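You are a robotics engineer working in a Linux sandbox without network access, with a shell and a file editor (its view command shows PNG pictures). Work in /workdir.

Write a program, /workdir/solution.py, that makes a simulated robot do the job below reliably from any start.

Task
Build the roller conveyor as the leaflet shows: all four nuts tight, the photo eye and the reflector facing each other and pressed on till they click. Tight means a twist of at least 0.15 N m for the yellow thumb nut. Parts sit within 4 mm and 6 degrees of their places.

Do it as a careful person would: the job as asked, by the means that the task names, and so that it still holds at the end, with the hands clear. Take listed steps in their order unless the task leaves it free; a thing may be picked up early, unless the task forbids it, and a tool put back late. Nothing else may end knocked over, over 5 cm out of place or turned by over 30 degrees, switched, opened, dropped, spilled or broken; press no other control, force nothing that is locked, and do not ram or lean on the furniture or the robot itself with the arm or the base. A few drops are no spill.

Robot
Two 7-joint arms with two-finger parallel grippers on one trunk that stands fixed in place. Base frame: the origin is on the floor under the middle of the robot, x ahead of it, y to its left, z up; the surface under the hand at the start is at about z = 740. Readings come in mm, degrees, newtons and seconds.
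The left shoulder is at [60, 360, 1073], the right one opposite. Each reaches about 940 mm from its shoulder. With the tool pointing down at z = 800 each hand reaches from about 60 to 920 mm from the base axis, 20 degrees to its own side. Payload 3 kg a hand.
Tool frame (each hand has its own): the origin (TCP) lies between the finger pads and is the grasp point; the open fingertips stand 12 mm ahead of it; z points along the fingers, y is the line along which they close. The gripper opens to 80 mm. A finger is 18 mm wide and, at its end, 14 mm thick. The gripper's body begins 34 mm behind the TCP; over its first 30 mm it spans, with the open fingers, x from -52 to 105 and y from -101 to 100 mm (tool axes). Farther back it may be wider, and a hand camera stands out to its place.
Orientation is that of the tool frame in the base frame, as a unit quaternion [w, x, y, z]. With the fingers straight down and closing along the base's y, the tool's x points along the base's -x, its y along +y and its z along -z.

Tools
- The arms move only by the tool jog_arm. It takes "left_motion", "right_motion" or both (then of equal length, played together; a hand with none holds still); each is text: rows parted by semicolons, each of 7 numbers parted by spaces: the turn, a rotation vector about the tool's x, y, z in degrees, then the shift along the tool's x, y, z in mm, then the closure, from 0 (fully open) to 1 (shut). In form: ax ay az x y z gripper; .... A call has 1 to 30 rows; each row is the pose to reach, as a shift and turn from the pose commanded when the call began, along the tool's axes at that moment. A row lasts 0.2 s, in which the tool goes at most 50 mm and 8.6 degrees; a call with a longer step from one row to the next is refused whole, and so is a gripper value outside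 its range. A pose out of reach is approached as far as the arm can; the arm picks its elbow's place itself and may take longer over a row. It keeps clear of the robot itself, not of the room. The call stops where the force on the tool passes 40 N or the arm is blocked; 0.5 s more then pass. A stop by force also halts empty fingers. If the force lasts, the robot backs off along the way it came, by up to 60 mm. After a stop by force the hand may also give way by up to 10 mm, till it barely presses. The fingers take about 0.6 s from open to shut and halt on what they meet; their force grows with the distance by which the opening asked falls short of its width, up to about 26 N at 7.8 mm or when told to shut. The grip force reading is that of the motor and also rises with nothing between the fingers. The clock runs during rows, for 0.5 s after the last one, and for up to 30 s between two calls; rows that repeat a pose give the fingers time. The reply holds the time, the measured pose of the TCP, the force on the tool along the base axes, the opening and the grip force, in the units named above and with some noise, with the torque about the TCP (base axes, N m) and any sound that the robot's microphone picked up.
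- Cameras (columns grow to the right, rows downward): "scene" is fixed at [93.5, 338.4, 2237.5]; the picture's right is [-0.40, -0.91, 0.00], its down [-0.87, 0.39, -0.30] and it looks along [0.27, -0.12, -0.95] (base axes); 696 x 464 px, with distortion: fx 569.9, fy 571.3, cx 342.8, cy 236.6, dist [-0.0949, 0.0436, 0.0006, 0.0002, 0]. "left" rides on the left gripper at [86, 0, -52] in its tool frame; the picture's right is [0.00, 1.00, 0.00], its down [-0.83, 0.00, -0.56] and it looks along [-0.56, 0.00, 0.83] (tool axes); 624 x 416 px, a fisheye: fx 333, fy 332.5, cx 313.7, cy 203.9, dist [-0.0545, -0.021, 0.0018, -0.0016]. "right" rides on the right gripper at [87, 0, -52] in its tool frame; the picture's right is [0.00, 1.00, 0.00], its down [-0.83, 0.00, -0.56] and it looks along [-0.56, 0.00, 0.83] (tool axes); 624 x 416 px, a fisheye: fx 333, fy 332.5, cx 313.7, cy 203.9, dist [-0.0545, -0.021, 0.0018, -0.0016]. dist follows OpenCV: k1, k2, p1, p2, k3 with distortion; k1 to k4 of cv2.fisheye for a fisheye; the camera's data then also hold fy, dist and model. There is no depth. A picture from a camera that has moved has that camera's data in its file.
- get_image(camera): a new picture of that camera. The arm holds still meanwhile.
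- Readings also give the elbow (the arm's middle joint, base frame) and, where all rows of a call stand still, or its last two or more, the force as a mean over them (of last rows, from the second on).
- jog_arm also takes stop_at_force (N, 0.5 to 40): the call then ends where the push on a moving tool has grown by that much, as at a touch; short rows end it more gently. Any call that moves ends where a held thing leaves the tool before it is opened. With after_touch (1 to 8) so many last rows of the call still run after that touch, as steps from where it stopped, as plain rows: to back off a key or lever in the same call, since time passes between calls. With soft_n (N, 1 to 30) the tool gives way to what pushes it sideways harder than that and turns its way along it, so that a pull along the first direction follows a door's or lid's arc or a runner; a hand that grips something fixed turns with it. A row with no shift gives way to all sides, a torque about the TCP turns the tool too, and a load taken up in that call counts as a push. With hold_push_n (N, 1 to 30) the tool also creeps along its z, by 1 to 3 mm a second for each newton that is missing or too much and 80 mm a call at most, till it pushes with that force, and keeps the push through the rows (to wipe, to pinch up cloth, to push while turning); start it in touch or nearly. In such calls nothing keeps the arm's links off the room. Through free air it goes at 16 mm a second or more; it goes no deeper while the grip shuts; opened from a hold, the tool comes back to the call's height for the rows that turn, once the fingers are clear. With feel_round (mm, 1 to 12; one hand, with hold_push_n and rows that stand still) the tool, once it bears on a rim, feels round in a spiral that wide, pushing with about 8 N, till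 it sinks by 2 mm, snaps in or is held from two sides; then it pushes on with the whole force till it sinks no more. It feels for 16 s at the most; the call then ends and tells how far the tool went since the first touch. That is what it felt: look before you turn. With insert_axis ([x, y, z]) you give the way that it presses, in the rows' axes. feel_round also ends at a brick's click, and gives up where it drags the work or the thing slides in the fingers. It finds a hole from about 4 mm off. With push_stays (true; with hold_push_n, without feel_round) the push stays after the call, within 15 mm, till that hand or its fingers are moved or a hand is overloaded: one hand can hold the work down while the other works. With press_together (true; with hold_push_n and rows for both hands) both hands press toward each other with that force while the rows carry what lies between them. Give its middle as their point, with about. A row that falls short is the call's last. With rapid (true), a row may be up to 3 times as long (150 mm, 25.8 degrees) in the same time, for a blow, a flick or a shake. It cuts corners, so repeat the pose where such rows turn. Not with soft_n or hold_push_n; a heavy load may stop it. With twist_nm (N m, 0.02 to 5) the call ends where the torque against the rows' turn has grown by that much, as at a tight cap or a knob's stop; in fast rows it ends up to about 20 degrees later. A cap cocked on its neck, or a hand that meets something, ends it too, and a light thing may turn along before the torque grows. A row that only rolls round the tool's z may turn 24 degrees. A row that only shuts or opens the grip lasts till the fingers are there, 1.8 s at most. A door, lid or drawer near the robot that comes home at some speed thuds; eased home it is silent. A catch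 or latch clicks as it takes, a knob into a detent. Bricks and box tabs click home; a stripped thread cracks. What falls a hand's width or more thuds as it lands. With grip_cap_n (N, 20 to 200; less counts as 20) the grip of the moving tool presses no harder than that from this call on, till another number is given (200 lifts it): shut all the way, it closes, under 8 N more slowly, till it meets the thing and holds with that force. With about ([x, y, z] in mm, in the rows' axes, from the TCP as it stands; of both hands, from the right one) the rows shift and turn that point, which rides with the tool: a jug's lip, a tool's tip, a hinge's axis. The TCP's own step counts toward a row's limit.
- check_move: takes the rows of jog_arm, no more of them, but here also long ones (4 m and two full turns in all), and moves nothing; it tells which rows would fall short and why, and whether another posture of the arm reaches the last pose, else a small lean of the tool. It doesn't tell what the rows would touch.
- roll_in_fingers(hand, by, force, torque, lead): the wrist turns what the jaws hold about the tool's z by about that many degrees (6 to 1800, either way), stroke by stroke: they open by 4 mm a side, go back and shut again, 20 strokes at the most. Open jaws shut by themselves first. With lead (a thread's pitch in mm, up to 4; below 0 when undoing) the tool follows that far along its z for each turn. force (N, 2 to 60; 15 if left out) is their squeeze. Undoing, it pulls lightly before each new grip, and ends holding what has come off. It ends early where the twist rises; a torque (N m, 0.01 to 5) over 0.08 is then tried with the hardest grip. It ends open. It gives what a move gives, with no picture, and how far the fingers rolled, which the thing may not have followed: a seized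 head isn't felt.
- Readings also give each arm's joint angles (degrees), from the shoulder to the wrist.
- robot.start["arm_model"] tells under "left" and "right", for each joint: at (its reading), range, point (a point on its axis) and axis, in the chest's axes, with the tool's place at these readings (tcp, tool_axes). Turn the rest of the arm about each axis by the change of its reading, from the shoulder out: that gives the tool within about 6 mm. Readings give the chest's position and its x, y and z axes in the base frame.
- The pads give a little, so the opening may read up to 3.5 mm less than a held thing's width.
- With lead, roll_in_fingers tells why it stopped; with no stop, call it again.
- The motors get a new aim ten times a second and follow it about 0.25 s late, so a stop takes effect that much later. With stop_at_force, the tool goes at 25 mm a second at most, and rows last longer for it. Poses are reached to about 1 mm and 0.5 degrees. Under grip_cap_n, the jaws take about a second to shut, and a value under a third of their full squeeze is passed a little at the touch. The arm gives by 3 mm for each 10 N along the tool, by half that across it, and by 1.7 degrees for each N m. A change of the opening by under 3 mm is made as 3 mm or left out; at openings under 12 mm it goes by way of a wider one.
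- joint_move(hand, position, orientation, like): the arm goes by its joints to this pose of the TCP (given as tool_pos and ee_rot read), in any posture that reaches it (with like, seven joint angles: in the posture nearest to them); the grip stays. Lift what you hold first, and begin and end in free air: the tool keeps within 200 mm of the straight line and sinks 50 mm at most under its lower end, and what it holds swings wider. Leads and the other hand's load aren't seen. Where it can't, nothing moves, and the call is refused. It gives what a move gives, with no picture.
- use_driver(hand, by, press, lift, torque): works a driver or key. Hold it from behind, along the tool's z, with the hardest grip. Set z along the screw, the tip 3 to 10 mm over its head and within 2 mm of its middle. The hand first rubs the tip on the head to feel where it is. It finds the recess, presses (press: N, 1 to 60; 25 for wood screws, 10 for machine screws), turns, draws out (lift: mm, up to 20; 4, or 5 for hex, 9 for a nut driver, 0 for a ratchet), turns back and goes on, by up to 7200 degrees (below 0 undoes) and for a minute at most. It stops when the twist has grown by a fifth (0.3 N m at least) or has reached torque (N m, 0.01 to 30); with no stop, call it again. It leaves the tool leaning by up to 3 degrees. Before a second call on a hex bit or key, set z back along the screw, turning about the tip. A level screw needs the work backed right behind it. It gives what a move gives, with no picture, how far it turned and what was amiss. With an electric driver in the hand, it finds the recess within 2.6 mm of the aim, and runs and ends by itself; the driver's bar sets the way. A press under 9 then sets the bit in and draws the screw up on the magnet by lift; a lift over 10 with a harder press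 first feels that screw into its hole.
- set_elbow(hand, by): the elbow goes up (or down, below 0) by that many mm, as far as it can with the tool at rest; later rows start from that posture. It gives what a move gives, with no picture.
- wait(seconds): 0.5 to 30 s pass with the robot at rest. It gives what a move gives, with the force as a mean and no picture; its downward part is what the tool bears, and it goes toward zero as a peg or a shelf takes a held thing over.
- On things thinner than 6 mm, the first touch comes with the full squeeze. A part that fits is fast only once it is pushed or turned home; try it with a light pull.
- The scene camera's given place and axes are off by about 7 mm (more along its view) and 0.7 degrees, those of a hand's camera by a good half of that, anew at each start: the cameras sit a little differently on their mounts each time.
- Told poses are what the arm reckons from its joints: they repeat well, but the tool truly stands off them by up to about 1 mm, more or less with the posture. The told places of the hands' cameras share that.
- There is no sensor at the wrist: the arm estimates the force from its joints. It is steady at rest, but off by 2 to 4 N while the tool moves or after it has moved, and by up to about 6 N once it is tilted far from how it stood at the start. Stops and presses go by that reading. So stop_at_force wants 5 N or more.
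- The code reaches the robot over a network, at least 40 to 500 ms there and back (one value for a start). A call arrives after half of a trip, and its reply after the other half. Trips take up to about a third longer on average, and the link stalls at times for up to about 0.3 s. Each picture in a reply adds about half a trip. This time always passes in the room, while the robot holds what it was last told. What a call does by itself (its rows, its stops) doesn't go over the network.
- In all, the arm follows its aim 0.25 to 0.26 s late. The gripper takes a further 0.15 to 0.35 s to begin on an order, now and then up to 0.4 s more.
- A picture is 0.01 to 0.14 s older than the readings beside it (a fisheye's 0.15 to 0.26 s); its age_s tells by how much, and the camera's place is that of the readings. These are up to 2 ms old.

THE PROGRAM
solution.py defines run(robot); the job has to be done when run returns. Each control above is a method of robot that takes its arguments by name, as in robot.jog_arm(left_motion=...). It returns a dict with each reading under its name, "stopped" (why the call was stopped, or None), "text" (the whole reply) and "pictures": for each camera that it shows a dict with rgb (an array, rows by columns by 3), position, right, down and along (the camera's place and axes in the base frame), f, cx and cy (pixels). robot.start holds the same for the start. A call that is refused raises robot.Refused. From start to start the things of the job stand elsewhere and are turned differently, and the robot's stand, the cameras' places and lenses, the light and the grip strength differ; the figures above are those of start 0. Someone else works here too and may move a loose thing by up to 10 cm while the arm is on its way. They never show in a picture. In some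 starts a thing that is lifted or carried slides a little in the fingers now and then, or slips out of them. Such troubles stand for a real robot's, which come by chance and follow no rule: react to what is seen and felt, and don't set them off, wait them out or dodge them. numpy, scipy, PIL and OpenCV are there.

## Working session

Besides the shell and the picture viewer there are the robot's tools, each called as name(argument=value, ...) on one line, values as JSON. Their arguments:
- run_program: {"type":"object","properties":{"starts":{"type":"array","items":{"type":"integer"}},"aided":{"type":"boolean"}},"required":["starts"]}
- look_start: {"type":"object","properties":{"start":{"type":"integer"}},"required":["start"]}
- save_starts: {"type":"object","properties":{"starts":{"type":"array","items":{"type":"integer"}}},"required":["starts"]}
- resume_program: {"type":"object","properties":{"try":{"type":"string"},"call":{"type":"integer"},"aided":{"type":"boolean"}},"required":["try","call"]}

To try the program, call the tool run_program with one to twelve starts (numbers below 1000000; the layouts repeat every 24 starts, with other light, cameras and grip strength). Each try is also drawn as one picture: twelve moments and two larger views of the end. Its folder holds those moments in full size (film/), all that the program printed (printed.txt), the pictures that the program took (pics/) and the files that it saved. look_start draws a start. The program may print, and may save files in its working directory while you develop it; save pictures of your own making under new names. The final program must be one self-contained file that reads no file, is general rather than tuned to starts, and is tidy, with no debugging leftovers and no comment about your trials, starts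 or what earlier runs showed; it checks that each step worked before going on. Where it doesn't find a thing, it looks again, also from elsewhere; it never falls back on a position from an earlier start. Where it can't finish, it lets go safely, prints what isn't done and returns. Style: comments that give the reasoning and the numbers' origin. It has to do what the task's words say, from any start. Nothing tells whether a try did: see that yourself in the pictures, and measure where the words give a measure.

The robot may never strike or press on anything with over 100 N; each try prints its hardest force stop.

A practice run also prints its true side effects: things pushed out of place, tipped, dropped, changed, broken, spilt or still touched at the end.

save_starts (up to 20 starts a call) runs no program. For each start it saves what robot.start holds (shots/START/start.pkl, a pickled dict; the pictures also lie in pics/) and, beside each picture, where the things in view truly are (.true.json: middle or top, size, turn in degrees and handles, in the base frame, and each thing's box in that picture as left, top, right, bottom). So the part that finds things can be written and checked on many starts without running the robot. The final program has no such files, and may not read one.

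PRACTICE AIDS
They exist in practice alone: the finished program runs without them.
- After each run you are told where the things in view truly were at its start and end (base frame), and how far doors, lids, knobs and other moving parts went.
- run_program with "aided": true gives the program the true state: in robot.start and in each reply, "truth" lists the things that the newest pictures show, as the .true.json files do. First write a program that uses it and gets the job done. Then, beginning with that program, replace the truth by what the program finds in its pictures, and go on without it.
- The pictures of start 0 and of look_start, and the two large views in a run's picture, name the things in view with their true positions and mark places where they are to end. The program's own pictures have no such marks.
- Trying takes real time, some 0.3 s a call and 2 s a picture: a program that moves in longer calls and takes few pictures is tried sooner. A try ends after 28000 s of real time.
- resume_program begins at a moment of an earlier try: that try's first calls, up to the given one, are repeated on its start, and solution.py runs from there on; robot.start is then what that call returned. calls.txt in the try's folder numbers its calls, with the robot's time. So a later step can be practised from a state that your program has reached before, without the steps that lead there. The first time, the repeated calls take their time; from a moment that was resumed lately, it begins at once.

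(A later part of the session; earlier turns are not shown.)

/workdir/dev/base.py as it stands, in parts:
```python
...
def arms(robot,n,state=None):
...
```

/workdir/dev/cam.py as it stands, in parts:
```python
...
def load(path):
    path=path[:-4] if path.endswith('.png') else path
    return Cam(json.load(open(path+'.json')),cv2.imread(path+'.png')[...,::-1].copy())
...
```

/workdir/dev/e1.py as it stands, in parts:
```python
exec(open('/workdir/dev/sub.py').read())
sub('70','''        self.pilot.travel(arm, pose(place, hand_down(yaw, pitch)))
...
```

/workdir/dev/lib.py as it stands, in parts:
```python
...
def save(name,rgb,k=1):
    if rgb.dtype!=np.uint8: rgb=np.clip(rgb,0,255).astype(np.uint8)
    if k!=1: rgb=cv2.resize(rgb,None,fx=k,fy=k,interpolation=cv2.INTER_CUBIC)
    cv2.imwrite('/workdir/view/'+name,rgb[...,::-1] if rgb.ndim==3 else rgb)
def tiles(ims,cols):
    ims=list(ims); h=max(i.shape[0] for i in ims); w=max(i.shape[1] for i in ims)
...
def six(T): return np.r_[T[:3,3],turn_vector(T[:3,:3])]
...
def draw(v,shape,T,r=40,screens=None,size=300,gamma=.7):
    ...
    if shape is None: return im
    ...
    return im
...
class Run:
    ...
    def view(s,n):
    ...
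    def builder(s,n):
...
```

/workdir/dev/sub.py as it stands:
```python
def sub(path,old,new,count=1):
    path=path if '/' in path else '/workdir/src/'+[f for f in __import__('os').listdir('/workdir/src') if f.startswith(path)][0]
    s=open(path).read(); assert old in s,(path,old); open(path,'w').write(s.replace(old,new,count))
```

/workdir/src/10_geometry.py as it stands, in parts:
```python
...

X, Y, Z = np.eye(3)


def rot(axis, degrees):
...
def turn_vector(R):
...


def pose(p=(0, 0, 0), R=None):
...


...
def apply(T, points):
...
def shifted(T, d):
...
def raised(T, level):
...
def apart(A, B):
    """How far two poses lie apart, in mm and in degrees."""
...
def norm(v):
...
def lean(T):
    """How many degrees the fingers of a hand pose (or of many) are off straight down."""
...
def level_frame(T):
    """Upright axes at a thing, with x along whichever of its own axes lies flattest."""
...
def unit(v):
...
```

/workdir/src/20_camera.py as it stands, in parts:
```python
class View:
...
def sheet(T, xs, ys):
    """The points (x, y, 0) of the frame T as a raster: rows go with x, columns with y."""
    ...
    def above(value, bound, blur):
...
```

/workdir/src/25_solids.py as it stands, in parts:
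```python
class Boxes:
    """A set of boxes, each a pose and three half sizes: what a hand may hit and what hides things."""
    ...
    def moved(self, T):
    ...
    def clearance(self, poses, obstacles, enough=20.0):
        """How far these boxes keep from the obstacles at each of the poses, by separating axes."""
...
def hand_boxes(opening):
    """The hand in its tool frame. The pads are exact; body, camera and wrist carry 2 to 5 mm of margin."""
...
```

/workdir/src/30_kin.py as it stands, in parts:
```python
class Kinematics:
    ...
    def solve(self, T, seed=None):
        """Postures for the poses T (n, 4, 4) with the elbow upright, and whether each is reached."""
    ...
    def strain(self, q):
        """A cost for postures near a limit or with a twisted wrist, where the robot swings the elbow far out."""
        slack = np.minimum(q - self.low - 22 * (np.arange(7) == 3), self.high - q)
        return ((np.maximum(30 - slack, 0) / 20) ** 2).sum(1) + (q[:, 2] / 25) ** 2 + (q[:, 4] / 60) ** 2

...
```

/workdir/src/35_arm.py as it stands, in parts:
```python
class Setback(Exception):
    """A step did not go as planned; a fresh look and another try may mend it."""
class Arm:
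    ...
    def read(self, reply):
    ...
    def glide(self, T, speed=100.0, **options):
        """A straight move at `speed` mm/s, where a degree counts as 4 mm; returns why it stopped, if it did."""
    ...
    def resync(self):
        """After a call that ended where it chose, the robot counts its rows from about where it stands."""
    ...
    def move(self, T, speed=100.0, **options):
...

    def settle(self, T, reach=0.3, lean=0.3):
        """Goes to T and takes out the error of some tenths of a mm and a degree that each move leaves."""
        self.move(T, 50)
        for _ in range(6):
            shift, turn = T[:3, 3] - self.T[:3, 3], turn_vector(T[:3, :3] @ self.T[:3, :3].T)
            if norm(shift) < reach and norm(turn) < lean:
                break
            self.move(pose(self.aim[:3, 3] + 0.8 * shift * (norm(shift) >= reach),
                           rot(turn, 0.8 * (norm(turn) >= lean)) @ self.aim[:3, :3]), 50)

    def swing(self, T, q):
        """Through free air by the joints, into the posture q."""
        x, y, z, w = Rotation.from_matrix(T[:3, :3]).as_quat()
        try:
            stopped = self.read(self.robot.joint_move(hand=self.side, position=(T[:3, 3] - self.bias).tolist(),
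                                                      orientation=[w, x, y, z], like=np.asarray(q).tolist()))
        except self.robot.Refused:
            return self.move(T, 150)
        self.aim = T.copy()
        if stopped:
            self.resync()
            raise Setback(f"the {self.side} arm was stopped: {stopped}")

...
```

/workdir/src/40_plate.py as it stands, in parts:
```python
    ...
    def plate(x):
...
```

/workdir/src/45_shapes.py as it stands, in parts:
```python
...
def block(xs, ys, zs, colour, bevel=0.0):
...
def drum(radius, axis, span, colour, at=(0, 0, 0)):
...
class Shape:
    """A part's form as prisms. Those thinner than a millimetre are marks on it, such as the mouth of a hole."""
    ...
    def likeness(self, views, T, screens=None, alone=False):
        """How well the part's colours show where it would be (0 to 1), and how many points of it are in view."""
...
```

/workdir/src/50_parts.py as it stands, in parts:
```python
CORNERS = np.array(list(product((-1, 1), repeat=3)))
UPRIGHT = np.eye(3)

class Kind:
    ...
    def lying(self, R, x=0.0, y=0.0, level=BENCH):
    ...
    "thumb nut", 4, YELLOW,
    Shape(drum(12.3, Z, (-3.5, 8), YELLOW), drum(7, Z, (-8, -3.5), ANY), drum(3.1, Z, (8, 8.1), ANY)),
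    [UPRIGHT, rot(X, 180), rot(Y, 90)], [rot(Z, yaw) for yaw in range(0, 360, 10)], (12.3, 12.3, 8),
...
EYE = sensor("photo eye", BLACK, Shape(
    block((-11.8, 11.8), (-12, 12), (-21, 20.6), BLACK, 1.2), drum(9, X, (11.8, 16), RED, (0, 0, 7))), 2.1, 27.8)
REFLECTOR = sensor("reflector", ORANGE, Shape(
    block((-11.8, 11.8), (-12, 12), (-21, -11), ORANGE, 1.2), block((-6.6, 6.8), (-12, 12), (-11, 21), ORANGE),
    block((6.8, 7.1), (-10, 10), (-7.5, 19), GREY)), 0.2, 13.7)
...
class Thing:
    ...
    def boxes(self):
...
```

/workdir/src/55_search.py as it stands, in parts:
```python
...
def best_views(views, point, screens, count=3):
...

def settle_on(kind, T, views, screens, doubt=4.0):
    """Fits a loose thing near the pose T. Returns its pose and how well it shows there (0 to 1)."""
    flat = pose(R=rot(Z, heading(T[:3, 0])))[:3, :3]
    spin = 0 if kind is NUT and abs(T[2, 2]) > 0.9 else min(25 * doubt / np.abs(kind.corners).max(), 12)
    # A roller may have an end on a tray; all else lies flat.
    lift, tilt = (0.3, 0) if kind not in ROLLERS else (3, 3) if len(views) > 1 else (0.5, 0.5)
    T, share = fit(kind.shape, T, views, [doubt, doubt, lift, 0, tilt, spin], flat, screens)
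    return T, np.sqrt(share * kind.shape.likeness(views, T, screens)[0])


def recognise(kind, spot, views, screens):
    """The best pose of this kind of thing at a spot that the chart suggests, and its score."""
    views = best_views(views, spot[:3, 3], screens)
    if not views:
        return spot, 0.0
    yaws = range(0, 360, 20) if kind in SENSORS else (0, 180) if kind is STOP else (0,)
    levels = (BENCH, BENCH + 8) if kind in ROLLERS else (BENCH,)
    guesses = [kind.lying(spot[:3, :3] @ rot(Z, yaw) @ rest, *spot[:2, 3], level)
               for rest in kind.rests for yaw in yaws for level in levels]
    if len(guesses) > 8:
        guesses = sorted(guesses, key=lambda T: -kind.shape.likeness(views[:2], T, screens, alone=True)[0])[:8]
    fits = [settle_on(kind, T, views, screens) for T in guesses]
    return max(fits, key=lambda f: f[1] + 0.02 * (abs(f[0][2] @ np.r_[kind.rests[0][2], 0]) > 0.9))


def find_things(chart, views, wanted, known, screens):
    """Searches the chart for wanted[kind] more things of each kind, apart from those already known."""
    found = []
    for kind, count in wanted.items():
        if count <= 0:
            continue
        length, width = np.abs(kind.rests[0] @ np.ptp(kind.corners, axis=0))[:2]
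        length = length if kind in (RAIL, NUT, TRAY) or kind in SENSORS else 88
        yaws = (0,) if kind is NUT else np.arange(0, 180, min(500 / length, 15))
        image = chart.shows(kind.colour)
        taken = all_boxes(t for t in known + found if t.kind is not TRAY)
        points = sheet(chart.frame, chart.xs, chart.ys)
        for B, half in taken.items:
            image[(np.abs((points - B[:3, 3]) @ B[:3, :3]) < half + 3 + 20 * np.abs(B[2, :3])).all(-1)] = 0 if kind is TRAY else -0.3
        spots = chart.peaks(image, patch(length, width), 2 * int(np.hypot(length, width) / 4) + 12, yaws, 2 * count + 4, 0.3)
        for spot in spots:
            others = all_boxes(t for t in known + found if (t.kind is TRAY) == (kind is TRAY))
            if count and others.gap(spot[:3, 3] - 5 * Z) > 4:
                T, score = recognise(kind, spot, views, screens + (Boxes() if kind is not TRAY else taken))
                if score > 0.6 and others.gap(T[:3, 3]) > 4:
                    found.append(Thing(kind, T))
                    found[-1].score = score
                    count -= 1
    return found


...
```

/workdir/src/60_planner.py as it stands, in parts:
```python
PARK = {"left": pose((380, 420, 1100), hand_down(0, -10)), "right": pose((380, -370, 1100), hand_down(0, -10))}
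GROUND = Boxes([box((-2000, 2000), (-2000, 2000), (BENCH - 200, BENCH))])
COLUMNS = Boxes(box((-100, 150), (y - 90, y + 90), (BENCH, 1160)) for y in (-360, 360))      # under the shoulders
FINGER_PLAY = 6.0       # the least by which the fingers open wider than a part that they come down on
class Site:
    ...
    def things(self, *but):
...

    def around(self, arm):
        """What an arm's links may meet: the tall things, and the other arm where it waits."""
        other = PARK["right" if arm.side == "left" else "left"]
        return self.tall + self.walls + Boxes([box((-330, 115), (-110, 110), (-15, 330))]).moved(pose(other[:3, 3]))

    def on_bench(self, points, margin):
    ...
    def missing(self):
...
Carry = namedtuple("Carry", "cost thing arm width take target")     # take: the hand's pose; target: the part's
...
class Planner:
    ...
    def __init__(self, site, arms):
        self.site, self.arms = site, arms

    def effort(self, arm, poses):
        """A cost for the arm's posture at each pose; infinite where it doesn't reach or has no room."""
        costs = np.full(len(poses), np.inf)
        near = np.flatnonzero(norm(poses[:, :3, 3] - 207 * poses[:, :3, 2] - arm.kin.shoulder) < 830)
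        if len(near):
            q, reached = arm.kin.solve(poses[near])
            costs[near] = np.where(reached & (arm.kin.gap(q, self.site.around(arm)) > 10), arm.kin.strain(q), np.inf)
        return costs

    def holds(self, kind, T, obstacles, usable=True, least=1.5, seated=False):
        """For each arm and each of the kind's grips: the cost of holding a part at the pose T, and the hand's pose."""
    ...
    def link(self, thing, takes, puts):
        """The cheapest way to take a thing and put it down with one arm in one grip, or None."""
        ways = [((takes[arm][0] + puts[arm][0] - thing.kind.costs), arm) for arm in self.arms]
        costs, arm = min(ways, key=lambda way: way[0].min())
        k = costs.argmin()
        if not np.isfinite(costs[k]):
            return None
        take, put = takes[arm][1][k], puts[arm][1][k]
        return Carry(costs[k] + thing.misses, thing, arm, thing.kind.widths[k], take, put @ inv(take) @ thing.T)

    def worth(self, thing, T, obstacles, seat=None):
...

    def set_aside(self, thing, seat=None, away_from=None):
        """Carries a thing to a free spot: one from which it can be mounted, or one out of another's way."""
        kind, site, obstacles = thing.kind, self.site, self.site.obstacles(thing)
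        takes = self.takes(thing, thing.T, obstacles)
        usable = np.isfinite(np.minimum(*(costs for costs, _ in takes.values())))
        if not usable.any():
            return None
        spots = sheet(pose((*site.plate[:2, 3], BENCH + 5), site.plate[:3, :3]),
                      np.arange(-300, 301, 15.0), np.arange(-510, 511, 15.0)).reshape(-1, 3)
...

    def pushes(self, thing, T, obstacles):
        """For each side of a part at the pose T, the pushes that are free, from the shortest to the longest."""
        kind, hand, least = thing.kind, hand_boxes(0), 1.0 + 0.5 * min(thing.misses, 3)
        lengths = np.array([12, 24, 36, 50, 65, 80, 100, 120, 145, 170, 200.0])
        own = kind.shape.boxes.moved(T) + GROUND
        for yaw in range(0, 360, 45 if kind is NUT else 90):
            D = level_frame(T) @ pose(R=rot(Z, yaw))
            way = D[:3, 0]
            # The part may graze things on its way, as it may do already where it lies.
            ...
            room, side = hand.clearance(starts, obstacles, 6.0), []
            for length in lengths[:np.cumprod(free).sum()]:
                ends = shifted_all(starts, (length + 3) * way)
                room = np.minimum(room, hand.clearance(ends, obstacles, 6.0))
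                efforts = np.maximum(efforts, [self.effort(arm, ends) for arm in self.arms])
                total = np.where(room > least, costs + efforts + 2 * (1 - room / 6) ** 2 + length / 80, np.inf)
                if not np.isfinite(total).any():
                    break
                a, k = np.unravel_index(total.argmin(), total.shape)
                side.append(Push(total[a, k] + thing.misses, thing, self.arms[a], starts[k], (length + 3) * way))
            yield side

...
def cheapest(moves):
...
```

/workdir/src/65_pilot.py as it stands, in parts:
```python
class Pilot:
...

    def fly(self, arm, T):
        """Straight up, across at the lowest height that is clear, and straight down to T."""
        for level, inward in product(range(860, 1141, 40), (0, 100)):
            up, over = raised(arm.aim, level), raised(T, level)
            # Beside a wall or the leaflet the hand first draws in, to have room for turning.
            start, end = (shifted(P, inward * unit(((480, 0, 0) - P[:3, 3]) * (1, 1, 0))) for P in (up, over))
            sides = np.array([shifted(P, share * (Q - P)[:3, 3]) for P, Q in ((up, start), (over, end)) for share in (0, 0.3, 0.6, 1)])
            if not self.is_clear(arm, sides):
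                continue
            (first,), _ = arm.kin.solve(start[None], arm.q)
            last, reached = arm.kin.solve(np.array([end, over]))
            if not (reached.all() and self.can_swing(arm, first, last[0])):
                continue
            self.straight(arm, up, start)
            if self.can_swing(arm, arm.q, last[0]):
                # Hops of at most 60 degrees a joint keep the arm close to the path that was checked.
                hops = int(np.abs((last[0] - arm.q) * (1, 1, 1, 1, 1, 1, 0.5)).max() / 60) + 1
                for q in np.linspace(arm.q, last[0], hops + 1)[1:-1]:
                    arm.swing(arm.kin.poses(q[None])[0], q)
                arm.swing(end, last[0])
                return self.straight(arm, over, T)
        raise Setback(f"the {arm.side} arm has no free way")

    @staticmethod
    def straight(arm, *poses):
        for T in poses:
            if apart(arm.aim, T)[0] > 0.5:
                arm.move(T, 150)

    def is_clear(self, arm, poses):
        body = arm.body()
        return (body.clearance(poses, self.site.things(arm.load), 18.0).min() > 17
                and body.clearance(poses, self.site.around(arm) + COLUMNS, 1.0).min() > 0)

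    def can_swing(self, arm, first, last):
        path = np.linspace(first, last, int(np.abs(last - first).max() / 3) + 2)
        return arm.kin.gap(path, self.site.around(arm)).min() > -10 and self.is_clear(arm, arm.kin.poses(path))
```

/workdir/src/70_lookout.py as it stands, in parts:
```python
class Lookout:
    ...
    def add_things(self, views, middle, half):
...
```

View /workdir/view/a.png

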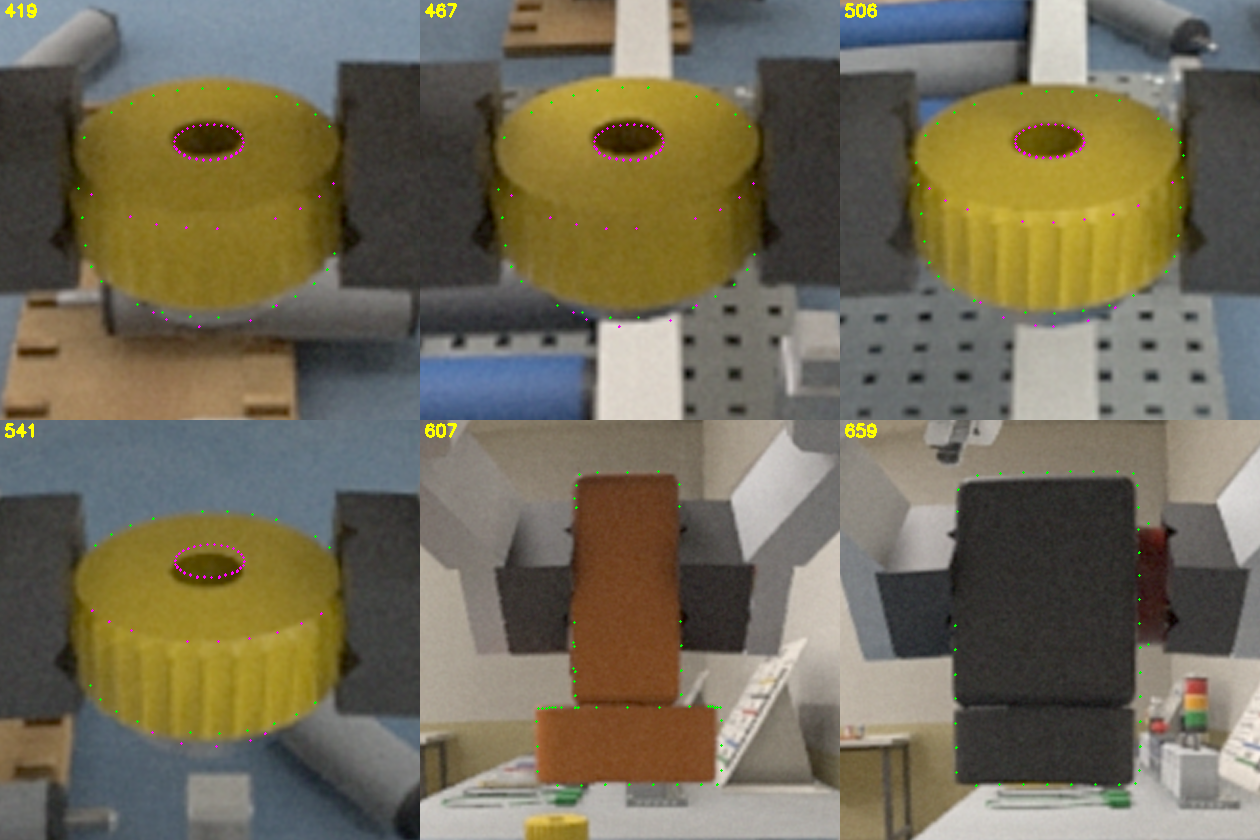

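```bash
cd /workdir; cat > dev/q.py <<'EOF'
exec(open('/workdir/dev/lib.py').read())
R=Run('021_start0'); ims=[]
def nut(r,lo,hi,r2,lo2,rc): return Shape(drum(r, Z, (lo, hi), YELLOW), drum(r2,Z,(lo2,8),YELLOW), drum(rc, Z, (-8, lo2), ANY), drum(3.1, Z, (8, 8.1), ANY))
def nut1(r,lo,rc): return Shape(drum(r,Z,(lo,8),YELLOW), drum(rc, Z, (-8, lo), ANY), drum(3.1, Z, (8, 8.1), ANY))
V={n:R.view(n) for n in (419,467,506,541,607,659)}
def test(shape,ns):
    out=[]
    for n in ns:
        v=V[n]; T=v.tool@v.grip; F,s=fit(shape,T,[v],[5,.4,3.5,.2,.7,.3],v.tool[:3,:3]); d=(inv(v.tool)@F-v.grip)[:3,3]; out.append(np.r_[d[0],d[2],s])
    return np.ravel(out)
for p in ((12.3,-2.4,7.2,11.6,-3,8),(12.3,-2.2,7,11.4,-3,8),(12.2,-2.4,7.2,11.6,-3,7.5)): print(p,test(nut(*p),(419,467,506,541)))
for p in ((11.9,-3,8),(11.9,-2.8,7.5),(11.8,-3,7.5),(11.8,-2.8,8),(11.7,-3,7.5)): print(p,test(nut1(*p),(419,467,506,541)))
EOF
python dev/q.py
```

```text
(12.3, -2.4, 7.2, 11.6, -3, 8) [ 0.19 -0.48  0.88  0.14 -0.61  0.87  0.66 -0.41  0.89  0.63  0.72  0.91]
(12.3, -2.2, 7, 11.4, -3, 8) [ 0.69 -0.82  0.82  0.3  -0.74  0.85  1.13 -0.69  0.88  1.22  0.36  0.87]
(12.2, -2.4, 7.2, 11.6, -3, 7.5) [ 0.14 -0.46  0.87  0.72 -0.96  0.84  0.93 -0.56  0.9   0.86  0.59  0.88]
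(11.9, -3, 8) [-0.24 -0.15  0.88 -0.41 -0.22  0.9   0.18 -0.09  0.94  0.17  1.04  0.91]
(11.9, -2.8, 7.5) [-0.26 -0.15  0.86  0.13 -0.55  0.89  0.6  -0.32  0.93  0.52  0.84  0.9 ]
(11.8, -3, 7.5) [-0.02 -0.31  0.85  0.29 -0.67  0.9   0.63 -0.35  0.93  0.56  0.81  0.86]
(11.8, -2.8, 8) [ 0.29 -0.5   0.87  0.13 -0.58  0.92  0.82 -0.46  0.93  0.83  0.65  0.89]
(11.7, -3, 7.5) [ 0.61 -0.71  0.85  0.71 -0.94  0.88  1.16 -0.67  0.93  1.03  0.52  0.89]
```

```bash
cd /workdir; python - <<'EOF'
exec(open('dev/sub.py').read())
sub('50','drum(12.3, Z, (-3.5, 8), YELLOW), drum(7, Z, (-8, -3.5), ANY)','drum(11.9, Z, (-3, 8), YELLOW), drum(8, Z, (-8, -3), ANY)')
sub('50','block((-11.8, 11.8), (-12, 12), (-21, 20.6), BLACK, 1.2)','block((-11.8, 11.8), (-11.6, 11.6), (-20.8, 20), BLACK, 1.2)')
sub('50','block((-11.8, 11.8), (-12, 12), (-21, -11), ORANGE, 1.2), block((-6.6, 6.8), (-12, 12), (-11, 21), ORANGE),','block((-11.8, 11.8), (-11.6, 11.6), (-20.8, -11), ORANGE, 1.2), block((-6.6, 6.8), (-11.6, 11.6), (-11, 20), ORANGE, 0.8),')
EOF
cat > solution.py <<'EOF'
def run(robot):
    def nut():
        o=robot.get_image(camera='left')
        return [(t['centre'],t['yaw']) for t in o['truth'] if 'nut' in t['name'] and t['centre'][2]>800]
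    print(nut())
    for tq in (0.25,0.25,0.35,0.45,0.6,0.9):
        o=robot.roll_in_fingers(hand='left',by=360,force=15,torque=tq,lead=1.0)
        print(tq,o['text'].split('\n')[-4:],o['left_tool_pos'],nut(),flush=True)
EOF
```

```text
(no output)
```

resume_program(try="014_start0", call=99, aided=true)

```text
start 0: the program ran to its end; ended at 507 s after 13 calls; force stops 0; side effects: none; picture: runs/023_start0/film.png
truly, at the start (base frame, mm): grey roller middle [755.0, 474.0, 751.0], turned 166.0 degrees; grey roller middle [534.0, -408.0, 751.0], turned 159.0 degrees; grey roller middle [626.0, 326.0, 759.0], turned -90.0 degrees; grey roller middle [541.0, 483.0, 751.0], turned -25.0 degrees; grey roller middle [597.0, -150.0, 759.0], turned -88.0 degrees; blue roller middle [595.0, 391.0, 759.0], turned -90.0 degrees; grey roller middle [480.0, -199.0, 751.0], turned -143.0 degrees; blue roller middle [761.0, -308.0, 751.0], turned 16.0 degrees; white guide rail middle [319.0, 144.0, 748.0], turned -91.0 degrees; white guide rail middle [437.0, 62.0, 748.0], turned -92.0 degrees; red end stop middle [397.0, -172.0, 764.0], turned -176.0 degrees; yellow thumb nut middle [471.0, 257.0, 748.0], turned 10.0 degrees; yellow thumb nut middle [394.0, 300.0, 748.0], turned -38.0 degrees; yellow thumb nut middle [431.0, 448.0, 748.0], turned 47.0 degrees; yellow thumb nut middle [373.0, 177.0, 748.0], turned -38.0 degrees; black photo eye middle [329.0, -81.0, 752.0], turned 20.0 degrees
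truly, at the end (base frame, mm): grey roller middle [755.0, 474.0, 751.0], turned 166.0 degrees; grey roller middle [565.0, 167.0, 802.0], turned 90.0 degrees; grey roller middle [626.0, 326.0, 759.0], turned -90.0 degrees; grey roller middle [541.0, 483.0, 751.0], turned -25.0 degrees; grey roller middle [597.0, -150.0, 759.0], turned -88.0 degrees; blue roller middle [595.0, 391.0, 759.0], turned -90.0 degrees; grey roller middle [480.0, -199.0, 751.0], turned -143.0 degrees; blue roller middle [761.0, -308.0, 751.0], turned 16.0 degrees; white guide rail middle [618.0, 72.0, 818.0], turned -90.0 degrees; white guide rail middle [437.0, 62.0, 748.0], turned -92.0 degrees; red end stop middle [397.0, -172.0, 764.0], turned -176.0 degrees; yellow thumb nut middle [471.0, 257.0, 748.0], turned 10.0 degrees; yellow thumb nut middle [394.0, 300.0, 748.0], turned -38.0 degrees; yellow thumb nut middle [431.0, 448.0, 748.0], turned 47.0 degrees; yellow thumb nut middle [617.0, 186.0, 834.0], turned -70.0 degrees; black photo eye middle [329.0, -81.0, 752.0], turned 20.0 degrees
[([617.0, 186.0, 834.0], -63.0)]
0.25 ['chest axes: [[1.0, 0.0, 0.0], [0.0, 1.0, 0.0], [0.0, 0.0, 1.0]]', 'fingers rolled: 111.0', 'strokes: 4', 'stopped: the twist at the wrist rose to the torque asked for'] [616.6, 186.1, 843.1] [([617.0, 186.0, 834.0], -65.0)]
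0.25 ['chest axes: [[1.0, 0.0, 0.0], [0.0, 1.0, 0.0], [0.0, 0.0, 1.0]]', 'fingers rolled: 283.0', 'strokes: 6', 'stopped: the twist at the wrist rose to the torque asked for'] [617.0, 186.8, 843.8] [([617.0, 186.0, 834.0], -65.0)]
0.35 ['chest position: [-0.1, 0.0, 1073.1]', 'chest axes: [[1.0, 0.0, 0.0], [0.0, 1.0, 0.0], [0.0, 0.0, 1.0]]', 'fingers rolled: 360.0', 'strokes: 5'] [617.2, 186.3, 844.6] [([617.0, 186.0, 834.0], -67.0)]
0.45 ['chest position: [-0.1, 0.0, 1073.1]', 'chest axes: [[1.0, 0.0, 0.0], [0.0, 1.0, 0.0], [0.0, 0.0, 1.0]]', 'fingers rolled: 360.0', 'strokes: 3'] [616.4, 186.3, 845.7] [([617.0, 186.0, 834.0], -68.0)]
0.6 ['chest position: [-0.1, 0.0, 1073.1]', 'chest axes: [[1.0, 0.0, 0.0], [0.0, 1.0, 0.0], [0.0, 0.0, 1.0]]', 'fingers rolled: 360.0', 'strokes: 3'] [617.6, 185.5, 847.8] [([617.0, 186.0, 834.0], -69.0)]
0.9 ['chest axes: [[1.0, 0.0, 0.0], [0.0, 1.0, 0.0], [0.0, 0.0, 1.0]]', 'fingers rolled: 274.0', 'strokes: 6', 'stopped: it turns too hard, or the strokes slip, at about 0.47 N m'] [617.3, 186.2, 849.4] [([617.0, 186.0, 834.0], -70.0)]
```

```bash
cd /workdir; cat > solution.py <<'EOF'
import numpy as np
from scipy.spatial.transform import Rotation
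def run(robot):
    def nut():
        o=robot.get_image(camera='left')
        return [t['yaw'] for t in o['truth'] if 'nut' in t['name'] and t['centre'][2]>800]
    def yaw(o):
        w,x,y,z=o['left_ee_rot']; R=Rotation.from_quat([x,y,z,w]).as_matrix(); return round(np.degrees(np.arctan2(R[1,0],R[0,0])),1)
    def go(d,g=1,n=2,**k):
        o=robot.jog_arm(left_motion='; '.join(f'0 0 {d*(i+1)/n} 0 0 0 {g}' for i in range(n)),**k)
        print(d,yaw(o),o['left_moment'],o['left_width'],o['left_grasp_force'],nut(),(o['stopped'] or '')[:90],flush=True)
    go(-15,0.55); go(3,0.55); go(0)
    for k in range(12): go(1.5)
    go(0,0.55); go(-20,0.55); go(3,0.55); go(0)
    go(24,n=24,twist_nm=0.25); go(0); go(0,0.55)
EOF
```

```text
(no output)
```

resume_program(try="014_start0", call=99, aided=true)

```text
start 0: the program ran to its end; ended at 328 s after 44 calls; force stops 0; side effects: none; picture: runs/024_start0/film.png
truly, at the start (base frame, mm): grey roller middle [755.0, 474.0, 751.0], turned 166.0 degrees; grey roller middle [534.0, -408.0, 751.0], turned 159.0 degrees; grey roller middle [626.0, 326.0, 759.0], turned -90.0 degrees; grey roller middle [541.0, 483.0, 751.0], turned -25.0 degrees; grey roller middle [597.0, -150.0, 759.0], turned -88.0 degrees; blue roller middle [595.0, 391.0, 759.0], turned -90.0 degrees; grey roller middle [480.0, -199.0, 751.0], turned -143.0 degrees; blue roller middle [761.0, -308.0, 751.0], turned 16.0 degrees; white guide rail middle [319.0, 144.0, 748.0], turned -91.0 degrees; white guide rail middle [437.0, 62.0, 748.0], turned -92.0 degrees; red end stop middle [397.0, -172.0, 764.0], turned -176.0 degrees; yellow thumb nut middle [471.0, 257.0, 748.0], turned 10.0 degrees; yellow thumb nut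 middle [394.0, 300.0, 748.0], turned -38.0 degrees; yellow thumb nut middle [431.0, 448.0, 748.0], turned 47.0 degrees; yellow thumb nut middle [373.0, 177.0, 748.0], turned -38.0 degrees; black photo eye middle [329.0, -81.0, 752.0], turned 20.0 degrees
truly, at the end (base frame, mm): grey roller middle [755.0, 474.0, 751.0], turned 166.0 degrees; grey roller middle [565.0, 167.0, 802.0], turned 90.0 degrees; grey roller middle [626.0, 326.0, 759.0], turned -90.0 degrees; grey roller middle [541.0, 483.0, 751.0], turned -25.0 degrees; grey roller middle [597.0, -150.0, 759.0], turned -88.0 degrees; blue roller middle [595.0, 391.0, 759.0], turned -90.0 degrees; grey roller middle [480.0, -199.0, 751.0], turned -143.0 degrees; blue roller middle [761.0, -308.0, 751.0], turned 16.0 degrees; white guide rail middle [618.0, 72.0, 818.0], turned -90.0 degrees; white guide rail middle [437.0, 62.0, 748.0], turned -92.0 degrees; red end stop middle [397.0, -172.0, 764.0], turned -176.0 degrees; yellow thumb nut middle [471.0, 257.0, 748.0], turned 10.0 degrees; yellow thumb nut middle [394.0, 300.0, 748.0], turned -38.0 degrees; yellow thumb nut middle [431.0, 448.0, 748.0], turned 47.0 degrees; yellow thumb nut middle [617.0, 186.0, 834.0], turned -71.0 degrees; black photo eye middle [329.0, -81.0, 752.0], turned 20.0 degrees
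-15 49.4 [0.1, -0.04, -0.06] 35.0 0.1 [-63.0] 
3 46.7 [0.08, 0.04, -0.15] 35.0 0.1 [-63.0] 
0 46.7 [0.15, 0.23, -0.09] 24.1 25.7 [-63.0] 
1.5 45.5 [-0.06, -0.03, -0.02] 24.1 26.1 [-64.0] 
1.5 44.3 [-0.01, -0.1, 0.07] 24.1 25.3 [-64.0] 
1.5 42.7 [-0.2, -0.15, 0.11] 24.1 26.2 [-65.0] 
1.5 41.2 [0.03, -0.08, 0.04] 24.1 26.0 [-66.0] 
1.5 39.7 [0.06, -0.07, 0.04] 24.1 26.5 [-67.0] 
1.5 38.3 [0.28, -0.13, 0.17] 24.1 25.9 [-68.0] 
1.5 36.5 [0.11, -0.02, 0.3] 24.1 26.5 [-69.0] 
1.5 35.2 [0.02, 0.08, 0.15] 24.1 25.8 [-70.0] 
1.5 33.8 [0.22, -0.1, 0.18] 24.1 26.4 [-71.0] 
1.5 32.4 [0.09, -0.04, 0.22] 24.1 25.9 [-71.0] 
1.5 30.5 [-0.17, 0.0, 0.3] 24.5 26.0 [-71.0] 
1.5 29.1 [0.16, 0.01, 0.3] 24.5 25.9 [-72.0] 
0 28.8 [0.04, -0.05, 0.02] 35.4 0.1 [-72.0] 
-20 48.9 [-0.04, 0.02, -0.06] 35.4 0.0 [-72.0] 
3 45.8 [0.01, -0.15, -0.14] 35.4 0.1 [-72.0] 
0 45.8 [-0.05, -0.22, -0.22] 24.8 25.8 [-72.0] 
24 39.0 [-0.01, 0.01, -0.02] 24.1 26.0 [-72.0] stopped in row 8 (left hand): the torque grew by the amount asked; the commanded pose is n
0 38.9 [0.04, -0.17, -0.11] 24.1 25.6 [-72.0] 
0 38.9 [0.08, -0.03, 0.04] 36.0 0.0 [-71.0]
```

```bash
cd /workdir; python - <<'EOF'
exec(open('dev/sub.py').read())
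s=open('src/35_arm.py').read()
a=s.index('    def settle('); b=s.index('    def swing(')
s=s[:a]+'''    def settle(self, T, tolerance):
        """Goes to T so that the fingers or their load stand within the tolerance, as seen from above.

        Each move ends off by some tenths of a mm, mostly by chance: so it corrects by a part and goes anew."""
        points = apply(self.grip, self.load.kind.corners) if self.load else 10 * CORNERS
        offset = np.zeros(6)
        for attempt in range(8):
            self.move(pose(T[:3, 3] + offset[:3] + attempt % 2 * Z, rot(offset[3:], 1) @ T[:3, :3]), 50)
            if norm((apply(T, points) - apply(self.T, points))[:, :2]).max() < tolerance + 0.04 * attempt:
                break
            offset = 0.6 * (offset + np.r_[(T - self.T)[:3, 3], turn_vector(T[:3, :3] @ self.T[:3, :3].T)])

    def lower(self, level, force, speed=15.0):
        """Straight down to the height `level`, or till it bears with the force; returns why it stopped, if it did."""
        return self.glide(shifted(self.aim, (level - self.aim[2, 3]) * Z), speed, stop_at_force=force)

    def turned(self, degrees):
        return self.aim @ pose(R=rot(Z, degrees))

    def roll(self, degrees):
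        """Runs a nut down its thread (M6, so a pitch of 1 mm), stroke by stroke. It ends with the fingers open."""
        stopped = self.read(self.robot.roll_in_fingers(hand=self.side, by=degrees, force=15, torque=0.25, lead=1.0))
        self.resync()
        self.closure = 1 - self.width / 80
        return stopped

    def twist(self):
        """The torque about the vertical, as a mean: single readings scatter by 0.07 N m."""
        return np.mean([self.robot.wait(seconds=0.5)[self.side + "_moment"][2] for _ in range(8)])

'''+s[b:]
open('src/35_arm.py','w').write(s)
sub('50','CORNERS = np.array(list(product((-1, 1), repeat=3)))\n','')
sub('10','X, Y, Z = np.eye(3)\n','X, Y, Z = np.eye(3)\nCORNERS = np.array(list(product((-1, 1), repeat=3)))\n')
sub('30','''        return ((np.maximum(30 - slack, 0) / 20) ** 2).sum(1) + (q[:, 2] / 25) ** 2 + (q[:, 4] / 60) ** 2''',
'''        wrist = q[:, 6] - (self.low[6] + self.high[6]) / 2
        return ((np.maximum(30 - slack, 0) / 20) ** 2).sum(1) + (q[:, 2] / 25) ** 2 + (q[:, 4] / 60) ** 2 + (wrist / 300) ** 2''')
sub('60','''    def around(self, arm):
        """What an arm's links may meet: the tall things, and the other arm where it waits."""
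        other = PARK["right" if arm.side == "left" else "left"]
        return self.tall + self.walls + Boxes([box((-330, 115), (-110, 110), (-15, 330))]).moved(pose(other[:3, 3]))
''','''    def around(self, arm, below=15):
        """What an arm's links may meet: the tall things, and the other arm where it waits, with some room below."""
        other = PARK["right" if arm.side == "left" else "left"]
        return self.tall + self.walls + Boxes([box((-330, 115), (-110, 110), (-below, 330))]).moved(pose(other[:3, 3]))
''')
sub('60','''            costs[near] = np.where(reached & (arm.kin.gap(q, self.site.around(arm)) > 10), arm.kin.strain(q), np.inf)''',
'''            # An arm that worked under the other one could not rise from there.
            costs[near] = np.where(reached & (arm.kin.gap(q, self.site.around(arm, 360)) > 10), arm.kin.strain(q), np.inf)''')
sub('60','''        self.site, self.arms = site, arms

    def effort''','''        self.site, self.arms = site, arms
        self.dice = np.random.default_rng(0)

    def effort''')
sub('60','''        ways = [((takes[arm][0] + puts[arm][0] - thing.kind.costs), arm) for arm in self.arms]
        costs, arm = min(ways, key=lambda way: way[0].min())
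        k = costs.argmin()
        if not np.isfinite(costs[k]):
            return None
        take, put = takes[arm][1][k], puts[arm][1][k]
        return Carry(costs[k] + thing.misses, thing, arm, thing.kind.widths[k], take, put @ inv(take) @ thing.T)
''','''        costs = np.array([takes[arm][0] + puts[arm][0] - thing.kind.costs for arm in self.arms])
        a, k = self.choose(costs, thing)
        if not np.isfinite(costs[a, k]):
            return None
        take, put = takes[self.arms[a]][1][k], puts[self.arms[a]][1][k]
        return Carry(costs[a, k] + thing.misses, thing, self.arms[a], thing.kind.widths[k], take, put @ inv(take) @ thing.T)

    def choose(self, costs, thing):
        """The cheapest arm and way; after failures partly by chance, so that the same is not tried for ever."""
        luck = self.dice.random(costs.shape) + self.dice.random((len(costs), 1))
        return np.unravel_index((costs + max(thing.misses - 1, 0) * luck).argmin(), costs.shape)
''')
sub('60','a, k = np.unravel_index(total.argmin(), total.shape)','a, k = self.choose(total, thing)')
s=open('src/60_planner.py').read()
a=s.index('    def set_aside('); b=s.index('    def pushes(')
s=s[:a]+'''    def free_places(self, kind, obstacles, away_from=None):
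        """Spot by spot, the best first: the poses in which a part could lie there on the open bench."""
        site = self.site
        spots = sheet(pose((*site.plate[:2, 3], BENCH + 5), site.plate[:3, :3]),
                      np.arange(-300, 301, 15.0), np.arange(-510, 511, 15.0)).reshape(-1, 3)
        spots = spots[site.on_bench(spots, 45) & (away_from.boxes().gap(spots) > 150 if away_from else True)]
        room = obstacles.gap(spots)
        # Open ground is best, and near the frame both arms reach.
        merit = np.where(room > 32, np.minimum(room, 75) / 25 - norm(spots - site.plate[:3, 3]) / 200, -np.inf)
        rests = kind.rests[:2] + [UPRIGHT] if kind in SENSORS else kind.rests[:1]
        yaws = range(0, 30 if kind is NUT else 360 if kind in SENSORS else 180, 30)
        while np.isfinite(merit).any():
            spot = spots[merit.argmax()]
            merit[norm(spots - spot) < 60] = -np.inf
            poses = np.array([kind.lying(site.plate[:3, :3] @ rot(Z, yaw) @ rest, *spot[:2]) for rest, yaw in product(rests, yaws)])
            free = kind.shape.boxes.clearance(poses, obstacles) > 15
            if away_from:
                free &= kind.shape.boxes.clearance(poses, away_from.boxes(), 141.0) > 140
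            yield [T for T in poses[free] if site.on_bench(apply(T, kind.corners), 25).all()]

    def set_aside(self, thing, seat=None, away_from=None):
        """Carries a thing to a free spot: one from which it can be mounted, or one out of another's way."""
        kind, obstacles = thing.kind, self.site.obstacles(thing)
        takes = self.takes(thing, thing.T, obstacles)
        usable = np.isfinite(np.minimum(*(costs for costs, _ in takes.values())))
        best = None
        for tried, poses in zip(range(14 * usable.any()), self.free_places(kind, obstacles, away_from)):
            if best and best.cost < 4 + tried:
                break
            for T in poses:
                carry = self.link(thing, takes, self.holds(kind, T, obstacles, usable, 4.0))
                if not carry or (best and carry.cost > best.cost):
                    continue
                onward = self.link(thing, self.holds(kind, T, obstacles, least=5.0), seat) if seat else None
                if onward or not seat:
                    best = cheapest([best, carry._replace(cost=carry.cost + (onward.cost if onward else 0))])
        return best

    def resting_place(self, arm):
        """A pose on the open bench into which the arm can bring its load as it holds it now."""
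        thing, obstacles = arm.load, self.site.obstacles(arm.load)
        hand = hand_boxes(arm.width + FINGER_PLAY)
        for poses in self.free_places(thing.kind, obstacles):
            targets = (np.reshape(poses, (-1, 1, 4, 4)) @ thing.kind.twins).reshape(-1, 4, 4)
            hands = targets @ inv(arm.grip)
            costs = self.effort(arm, hands) + (lean(hands) / 30) ** 2
            costs[(hand.clearance(hands, obstacles, 6.0) < 5) | (hand.clearance(hands, GROUND, 1.0) < 0.5)] = np.inf
            # After a failure some spots are passed over, as an unseen thing may lie in the best one.
            if costs.min(initial=np.inf) < 6 and self.dice.random() * (1 + thing.misses) < 1.5:
                return targets[costs.argmin()]
        return thing.T

'''+s[b:]
open('src/60_planner.py','w').write(s)

s=open('src/65_pilot.py').read()
a=s.index('    def fly('); 
s=s[:a]+'''    def fly(self, arm, T):
        """Straight up, across at the lowest height that is clear, and straight down to T."""
        site = self.site
        # If need be, it leaves it to the robot to keep one arm off the other.
        for around, level, inward in product((site.around(arm), site.tall + site.walls), range(860, 1141, 40), (0, 100)):
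            up, over = raised(arm.aim, level), raised(T, level)
            # Beside a wall or the leaflet the hand first draws in, to have room for turning.
            start, end = (shifted(P, inward * unit(((480, 0, 0) - P[:3, 3]) * (1, 1, 0))) for P in (up, over))
            sides = np.array([shifted(P, share * (Q - P)[:3, 3]) for P, Q in ((up, start), (over, end)) for share in (0, 0.3, 0.6, 1)])
            if not self.is_clear(arm, sides, around):
                continue
            (first,), _ = arm.kin.solve(start[None], arm.q)
            last, reached = arm.kin.solve(np.array([end, over]))
            if not (reached.all() and self.can_swing(arm, first, last[0], around)):
                continue
            self.straight(arm, up, start)
            if self.can_swing(arm, arm.q, last[0], around):
                # Hops of at most 60 degrees a joint keep the arm close to the path that was checked.
                hops = int(np.abs((last[0] - arm.q) * (1, 1, 1, 1, 1, 1, 0.5)).max() / 60) + 1
                for q in np.linspace(arm.q, last[0], hops + 1)[1:-1]:
                    arm.swing(arm.kin.poses(q[None])[0], q)
                arm.swing(end, last[0])
                return self.straight(arm, over, T)
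        raise Setback(f"the {arm.side} arm has no free way")

    @staticmethod
    def straight(arm, *poses):
        for T in poses:
            if apart(arm.aim, T)[0] > 0.5:
                arm.move(T, 150)

    def is_clear(self, arm, poses, around):
        body = arm.body()
        return (body.clearance(poses, self.site.things(arm.load), 18.0).min() > 17
                and body.clearance(poses, around + COLUMNS, 1.0).min() > 0)

    def can_swing(self, arm, first, last, around):
        path = np.linspace(first, last, int(np.abs(last - first).max() / 3) + 2)
        return arm.kin.gap(path, around).min() > -10 and self.is_clear(arm, arm.kin.poses(path), around)
'''
open('src/65_pilot.py','w').write(s)
EOF
```

```text
(no output)
```

```bash
cd /workdir; python - <<'EOF'
exec(open('dev/sub.py').read())
s=open('src/55_search.py').read()
a=s.index('def settle_on('); b=s.index('def recognise(')
s=s[:a]+'''def laid_flat(kind, T):
    """The pose T set squarely on the bench or on a tray, or None if it leans or lies at another height."""
    up = max((T[:3, :3] @ rest[2] for rest in kind.rests), key=lambda up: up[2])
    for level in (BENCH, BENCH + 8):
        flat = kind.lying(rot(np.cross(up, Z), np.degrees(1)) @ T[:3, :3], *T[:2, 3], level)
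        if norm(up[:2]) < 0.045 and abs(flat[2, 3] - T[2, 3]) < 3:
            return flat
    return None


def settle_on(kind, T, views, screens, doubt=4.0):
    """Fits a loose thing near the pose T. Returns its pose and how well it shows there (0 to 1)."""
    axes = level_frame(T)[:3, :3]
    spin = 0 if kind is NUT and abs(T[2, 2]) > 0.9 else min(25 * doubt / np.abs(kind.corners).max(), 12)
    flat, share = laid_flat(kind, T), 0.0
    # Height and tilt show only in two views or more. A roller often has an end on a tray.
    if flat is None or kind in ROLLERS and len(views) > 1:
        free = 3 if len(views) > 1 else 0.5
        T, share = fit(kind.shape, T, views, [doubt, doubt, free, 0 if kind in ROLLERS else free, free, spin], axes, screens)
        flat = laid_flat(kind, T)
    if flat is not None:
        T, share = fit(kind.shape, flat, views, [doubt, doubt, 0.3, 0, 0, spin], axes, screens)
    return T, np.sqrt(share * kind.shape.likeness(views, T, screens)[0])


'''+s[b:]
open('src/55_search.py','w').write(s)
sub('55','if score > 0.6 and others.gap(T[:3, 3]) > 4:','if score > 0.6 and others.gap(T[:3, 3]) > 4 and kind.shape.boxes.clearance(T[None], screens)[0] > -6:')
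EOF
cat > dev/d1.py <<'EOF'
exec(open('/workdir/dev/lib.py').read())
# replays the first stock-taking of runs and compares with the truth
def truth_all(R):
    out=[]
    for r in R.replies:
        if isinstance(r[2],dict):
            for t in r[2].get('truth') or []:
                if not any(o['name']==t['name'] and norm(np.subtract(o['centre'],t['centre']))<3 for o in out): out.append(t)
    return out
for r in sys.argv[1:]:
    R=Run(r); S=R.snaps[0]; B=R.builder(S['n']); ns=[n for n in R.meta if n<=S['n']]
    first=[n for n in ns if R.meta[n]['bench'] is not None][-15:]
    V=[R.view(n) for n in first]; t0=time.time(); T,half=B.site.bench; B.lookout.add_things(V,T[:3,3],half); tr=truth_all(R); out=[]
    for t in B.site.loose:
        m=min((x for x in tr if t.kind.name in x['name'] or t.kind is TRAY and 'cradle' in x['name']),key=lambda x:norm(t.T[:2,3]-x['centre'][:2]),default=None)
        d=t.T[:3,3]-m['centre'] if m else np.full(3,99)
        if np.abs(d).max()>1.8 or t.score<0.72: out.append(f'{t.kind.name} {t.T[:3,3].round()} d{d.round(1)} s{t.score:.2f}')
    print(r,'%.0fs'%(time.time()-t0),{k.name:n for k,n in B.site.missing().items() if n},out,flush=True)
EOF
python dev/d1.py 019_start0 25 26 27 28 29 30 31 32 33 36
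```

```text
019_start0 5s {} ['tray [ 600. -213.  744.] d[ 0.6  1.8 -2.1] s0.62', 'grey roller [ 597. -149.  757.] d[ 0.1  0.8 -1.9] s0.87', 'photo eye [329. -79. 752.] d[ 0.4  2.  -0.1] s0.83', 'tray [596. 371. 744.] d[ -3.3 585.9  -2. ] s0.75']
25 2s {} ['tray [ 644. -310.  744.] d[99 99 99] s0.80', 'tray [645. 321. 744.] d[99 99 99] s0.82', 'reflector [ 545. -319.  752.] d[99 99 99] s0.73', 'grey roller [488. 472. 749.] d[ 0.3 -0.1 -1.6] s0.68', 'grey roller [726. 109. 749.] d[-0.6 -0.2 -1.9] s0.77', 'grey roller [ 398. -278.  750.] d[-0.3  0.7 -1.2] s0.65', 'photo eye [ 499. -229.  752.] d[ 2.  -0.9 -0.1] s0.68']
26 1s {} ['tray [ 696. -309.  744.] d[99 99 99] s0.74', 'tray [695. 321. 744.] d[99 99 99] s0.81', 'reflector [ 614. -288.  752.] d[99 99 99] s0.70', 'grey roller [ 875. -338.  749.] d[ 0.9  0.2 -2.3] s0.71', 'grey roller [ 784. -296.  750.] d[ 1.7 -0.1 -1.4] s0.67', 'grey roller [720. 172. 748.] d[207.  -84.5  -2.7] s0.62', 'photo eye [ 612. -399.  752.] d[ 2.4  1.1 -0.1] s0.71']
27 1s {} ['tray [ 544. -310.  744.] d[99 99 99] s0.92', 'tray [544. 325. 744.] d[99 99 99] s0.61', 'reflector [ 351. -188.  752.] d[99 99 99] s0.78', 'photo eye [ 588. -189.  752.] d[-1.3  2.1 -0. ] s0.80']
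28 1s {} ['tray [ 546. -309.  744.] d[99 99 99] s0.81', 'tray [569. 318. 744.] d[99 99 99] s0.66', 'photo eye [ 357. -468.  752.] d[-1.3  2.7 -0. ] s0.83']
29 2s {} ['tray [546. 320. 744.] d[99 99 99] s0.79', 'tray [ 503. -294.  744.] d[99 99 99] s0.63', 'grey roller [ 501. -271.  757.] d[ 0.2 -0.3 -1.8] s0.82', 'photo eye [ 394. -126.  752.] d[-1.9 -0.4 -0.1] s0.80']
30 1s {} ['tray [ 594. -259.  744.] d[99 99 99] s0.74', 'tray [684. 298. 744.] d[99 99 99] s0.72', 'grey roller [ 594. -195.  757.] d[-0.9  0.3 -2.5] s0.86', 'grey roller [697. 280. 757.] d[-0.4 -0.4 -2. ] s0.84', 'photo eye [ 507. -421.  752.] d[ 1.2  3.1 -0.1] s0.83']
31 1s {} ['tray [570. 314. 744.] d[99 99 99] s0.76', 'tray [ 561. -277.  744.] d[99 99 99] s0.68', 'reflector [ 425. -366.  752.] d[99 99 99] s0.79', 'grey roller [357. 438. 750.] d[-0.1 -0.5 -1.5] s0.71', 'photo eye [ 334. -299.  752.] d[-0.9 -2.5 -0.2] s0.72']
32 2s {} ['tray [595. 370. 744.] d[99 99 99] s0.73', 'tray [ 561. -238.  744.] d[99 99 99] s0.61', 'guide rail [338.  -6. 748.] d[-0.4 -0.1 -0.3] s0.70', 'reflector [ 443. -141.  752.] d[99 99 99] s0.77', 'blue roller [699. 466. 749.] d[ 0.3 -1.1 -1.9] s0.78', 'photo eye [ 510. -439.  752.] d[-2.3  1.2 -0.1] s0.80']
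33 1s {} ['tray [ 645. -259.  744.] d[99 99 99] s0.90', 'tray [645. 370. 744.] d[99 99 99] s0.70', 'reflector [ 564. -238.  752.] d[-1.1  0.3 -0.1] s0.69', 'photo eye [ 475. -183.  752.] d[ 0.6  2.2 -0.2] s0.82']
36 1s {} ['tray [595. 271. 744.] d[99 99 99] s0.83', 'tray [ 677. -352.  744.] d[99 99 99] s0.83', 'reflector [ 546. -259.  752.] d[99 99 99] s0.81']
```

```bash
cd /workdir; cat > dev/q.py <<'EOF'
exec(open('/workdir/dev/lib.py').read())
R=Run('26'); S=R.snaps[0]; B=R.builder(S['n']); ns=[n for n in R.meta if n<=S['n']]
V=[R.view(n) for n in [n for n in ns if R.meta[n]['bench'] is not None][-15:]]; T,half=B.site.bench; B.lookout.add_things(V,T[:3,3],half)
print(B.site.plate[:3,3]); ims=[]
for t in B.site.loose:
    if t.kind is GREY_ROLLER:
        print(six(t.T),t.score,t.kind.shape.boxes.clearance(t.T[None],B.site.frame))
        for v in best_views(V,t.T[:3,3],B.site.frame)[:2]: ims.append(draw(v,t.kind.shape,t.T,r=70,screens=B.site.frame,size=260))
save('a.png',tiles(ims,6))
EOF
python dev/q.py
```

```text
[665.69   5.37 751.3 ]
[873.07 378.64 750.19   0.21  -0.04 159.54] 0.8033308031651217 [20.]
[514.01 257.17 749.25  -0.8    0.15 158.39] 0.7365773922664687 [20.]
[508.71 362.88 749.82  -0.37   0.17 129.32] 0.7434132230313922 [20.]
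[ 874.89 -337.79  748.7    -0.17    0.25   70.88] 0.7051639554585636 [20.]
[ 783.75 -296.14  749.62   -0.17    0.57   36.37] 0.674462723629264 [20.]
[720.01 172.45 748.33  -0.    -0.32   0.11] 0.6156687414029118 [-14.7]
```

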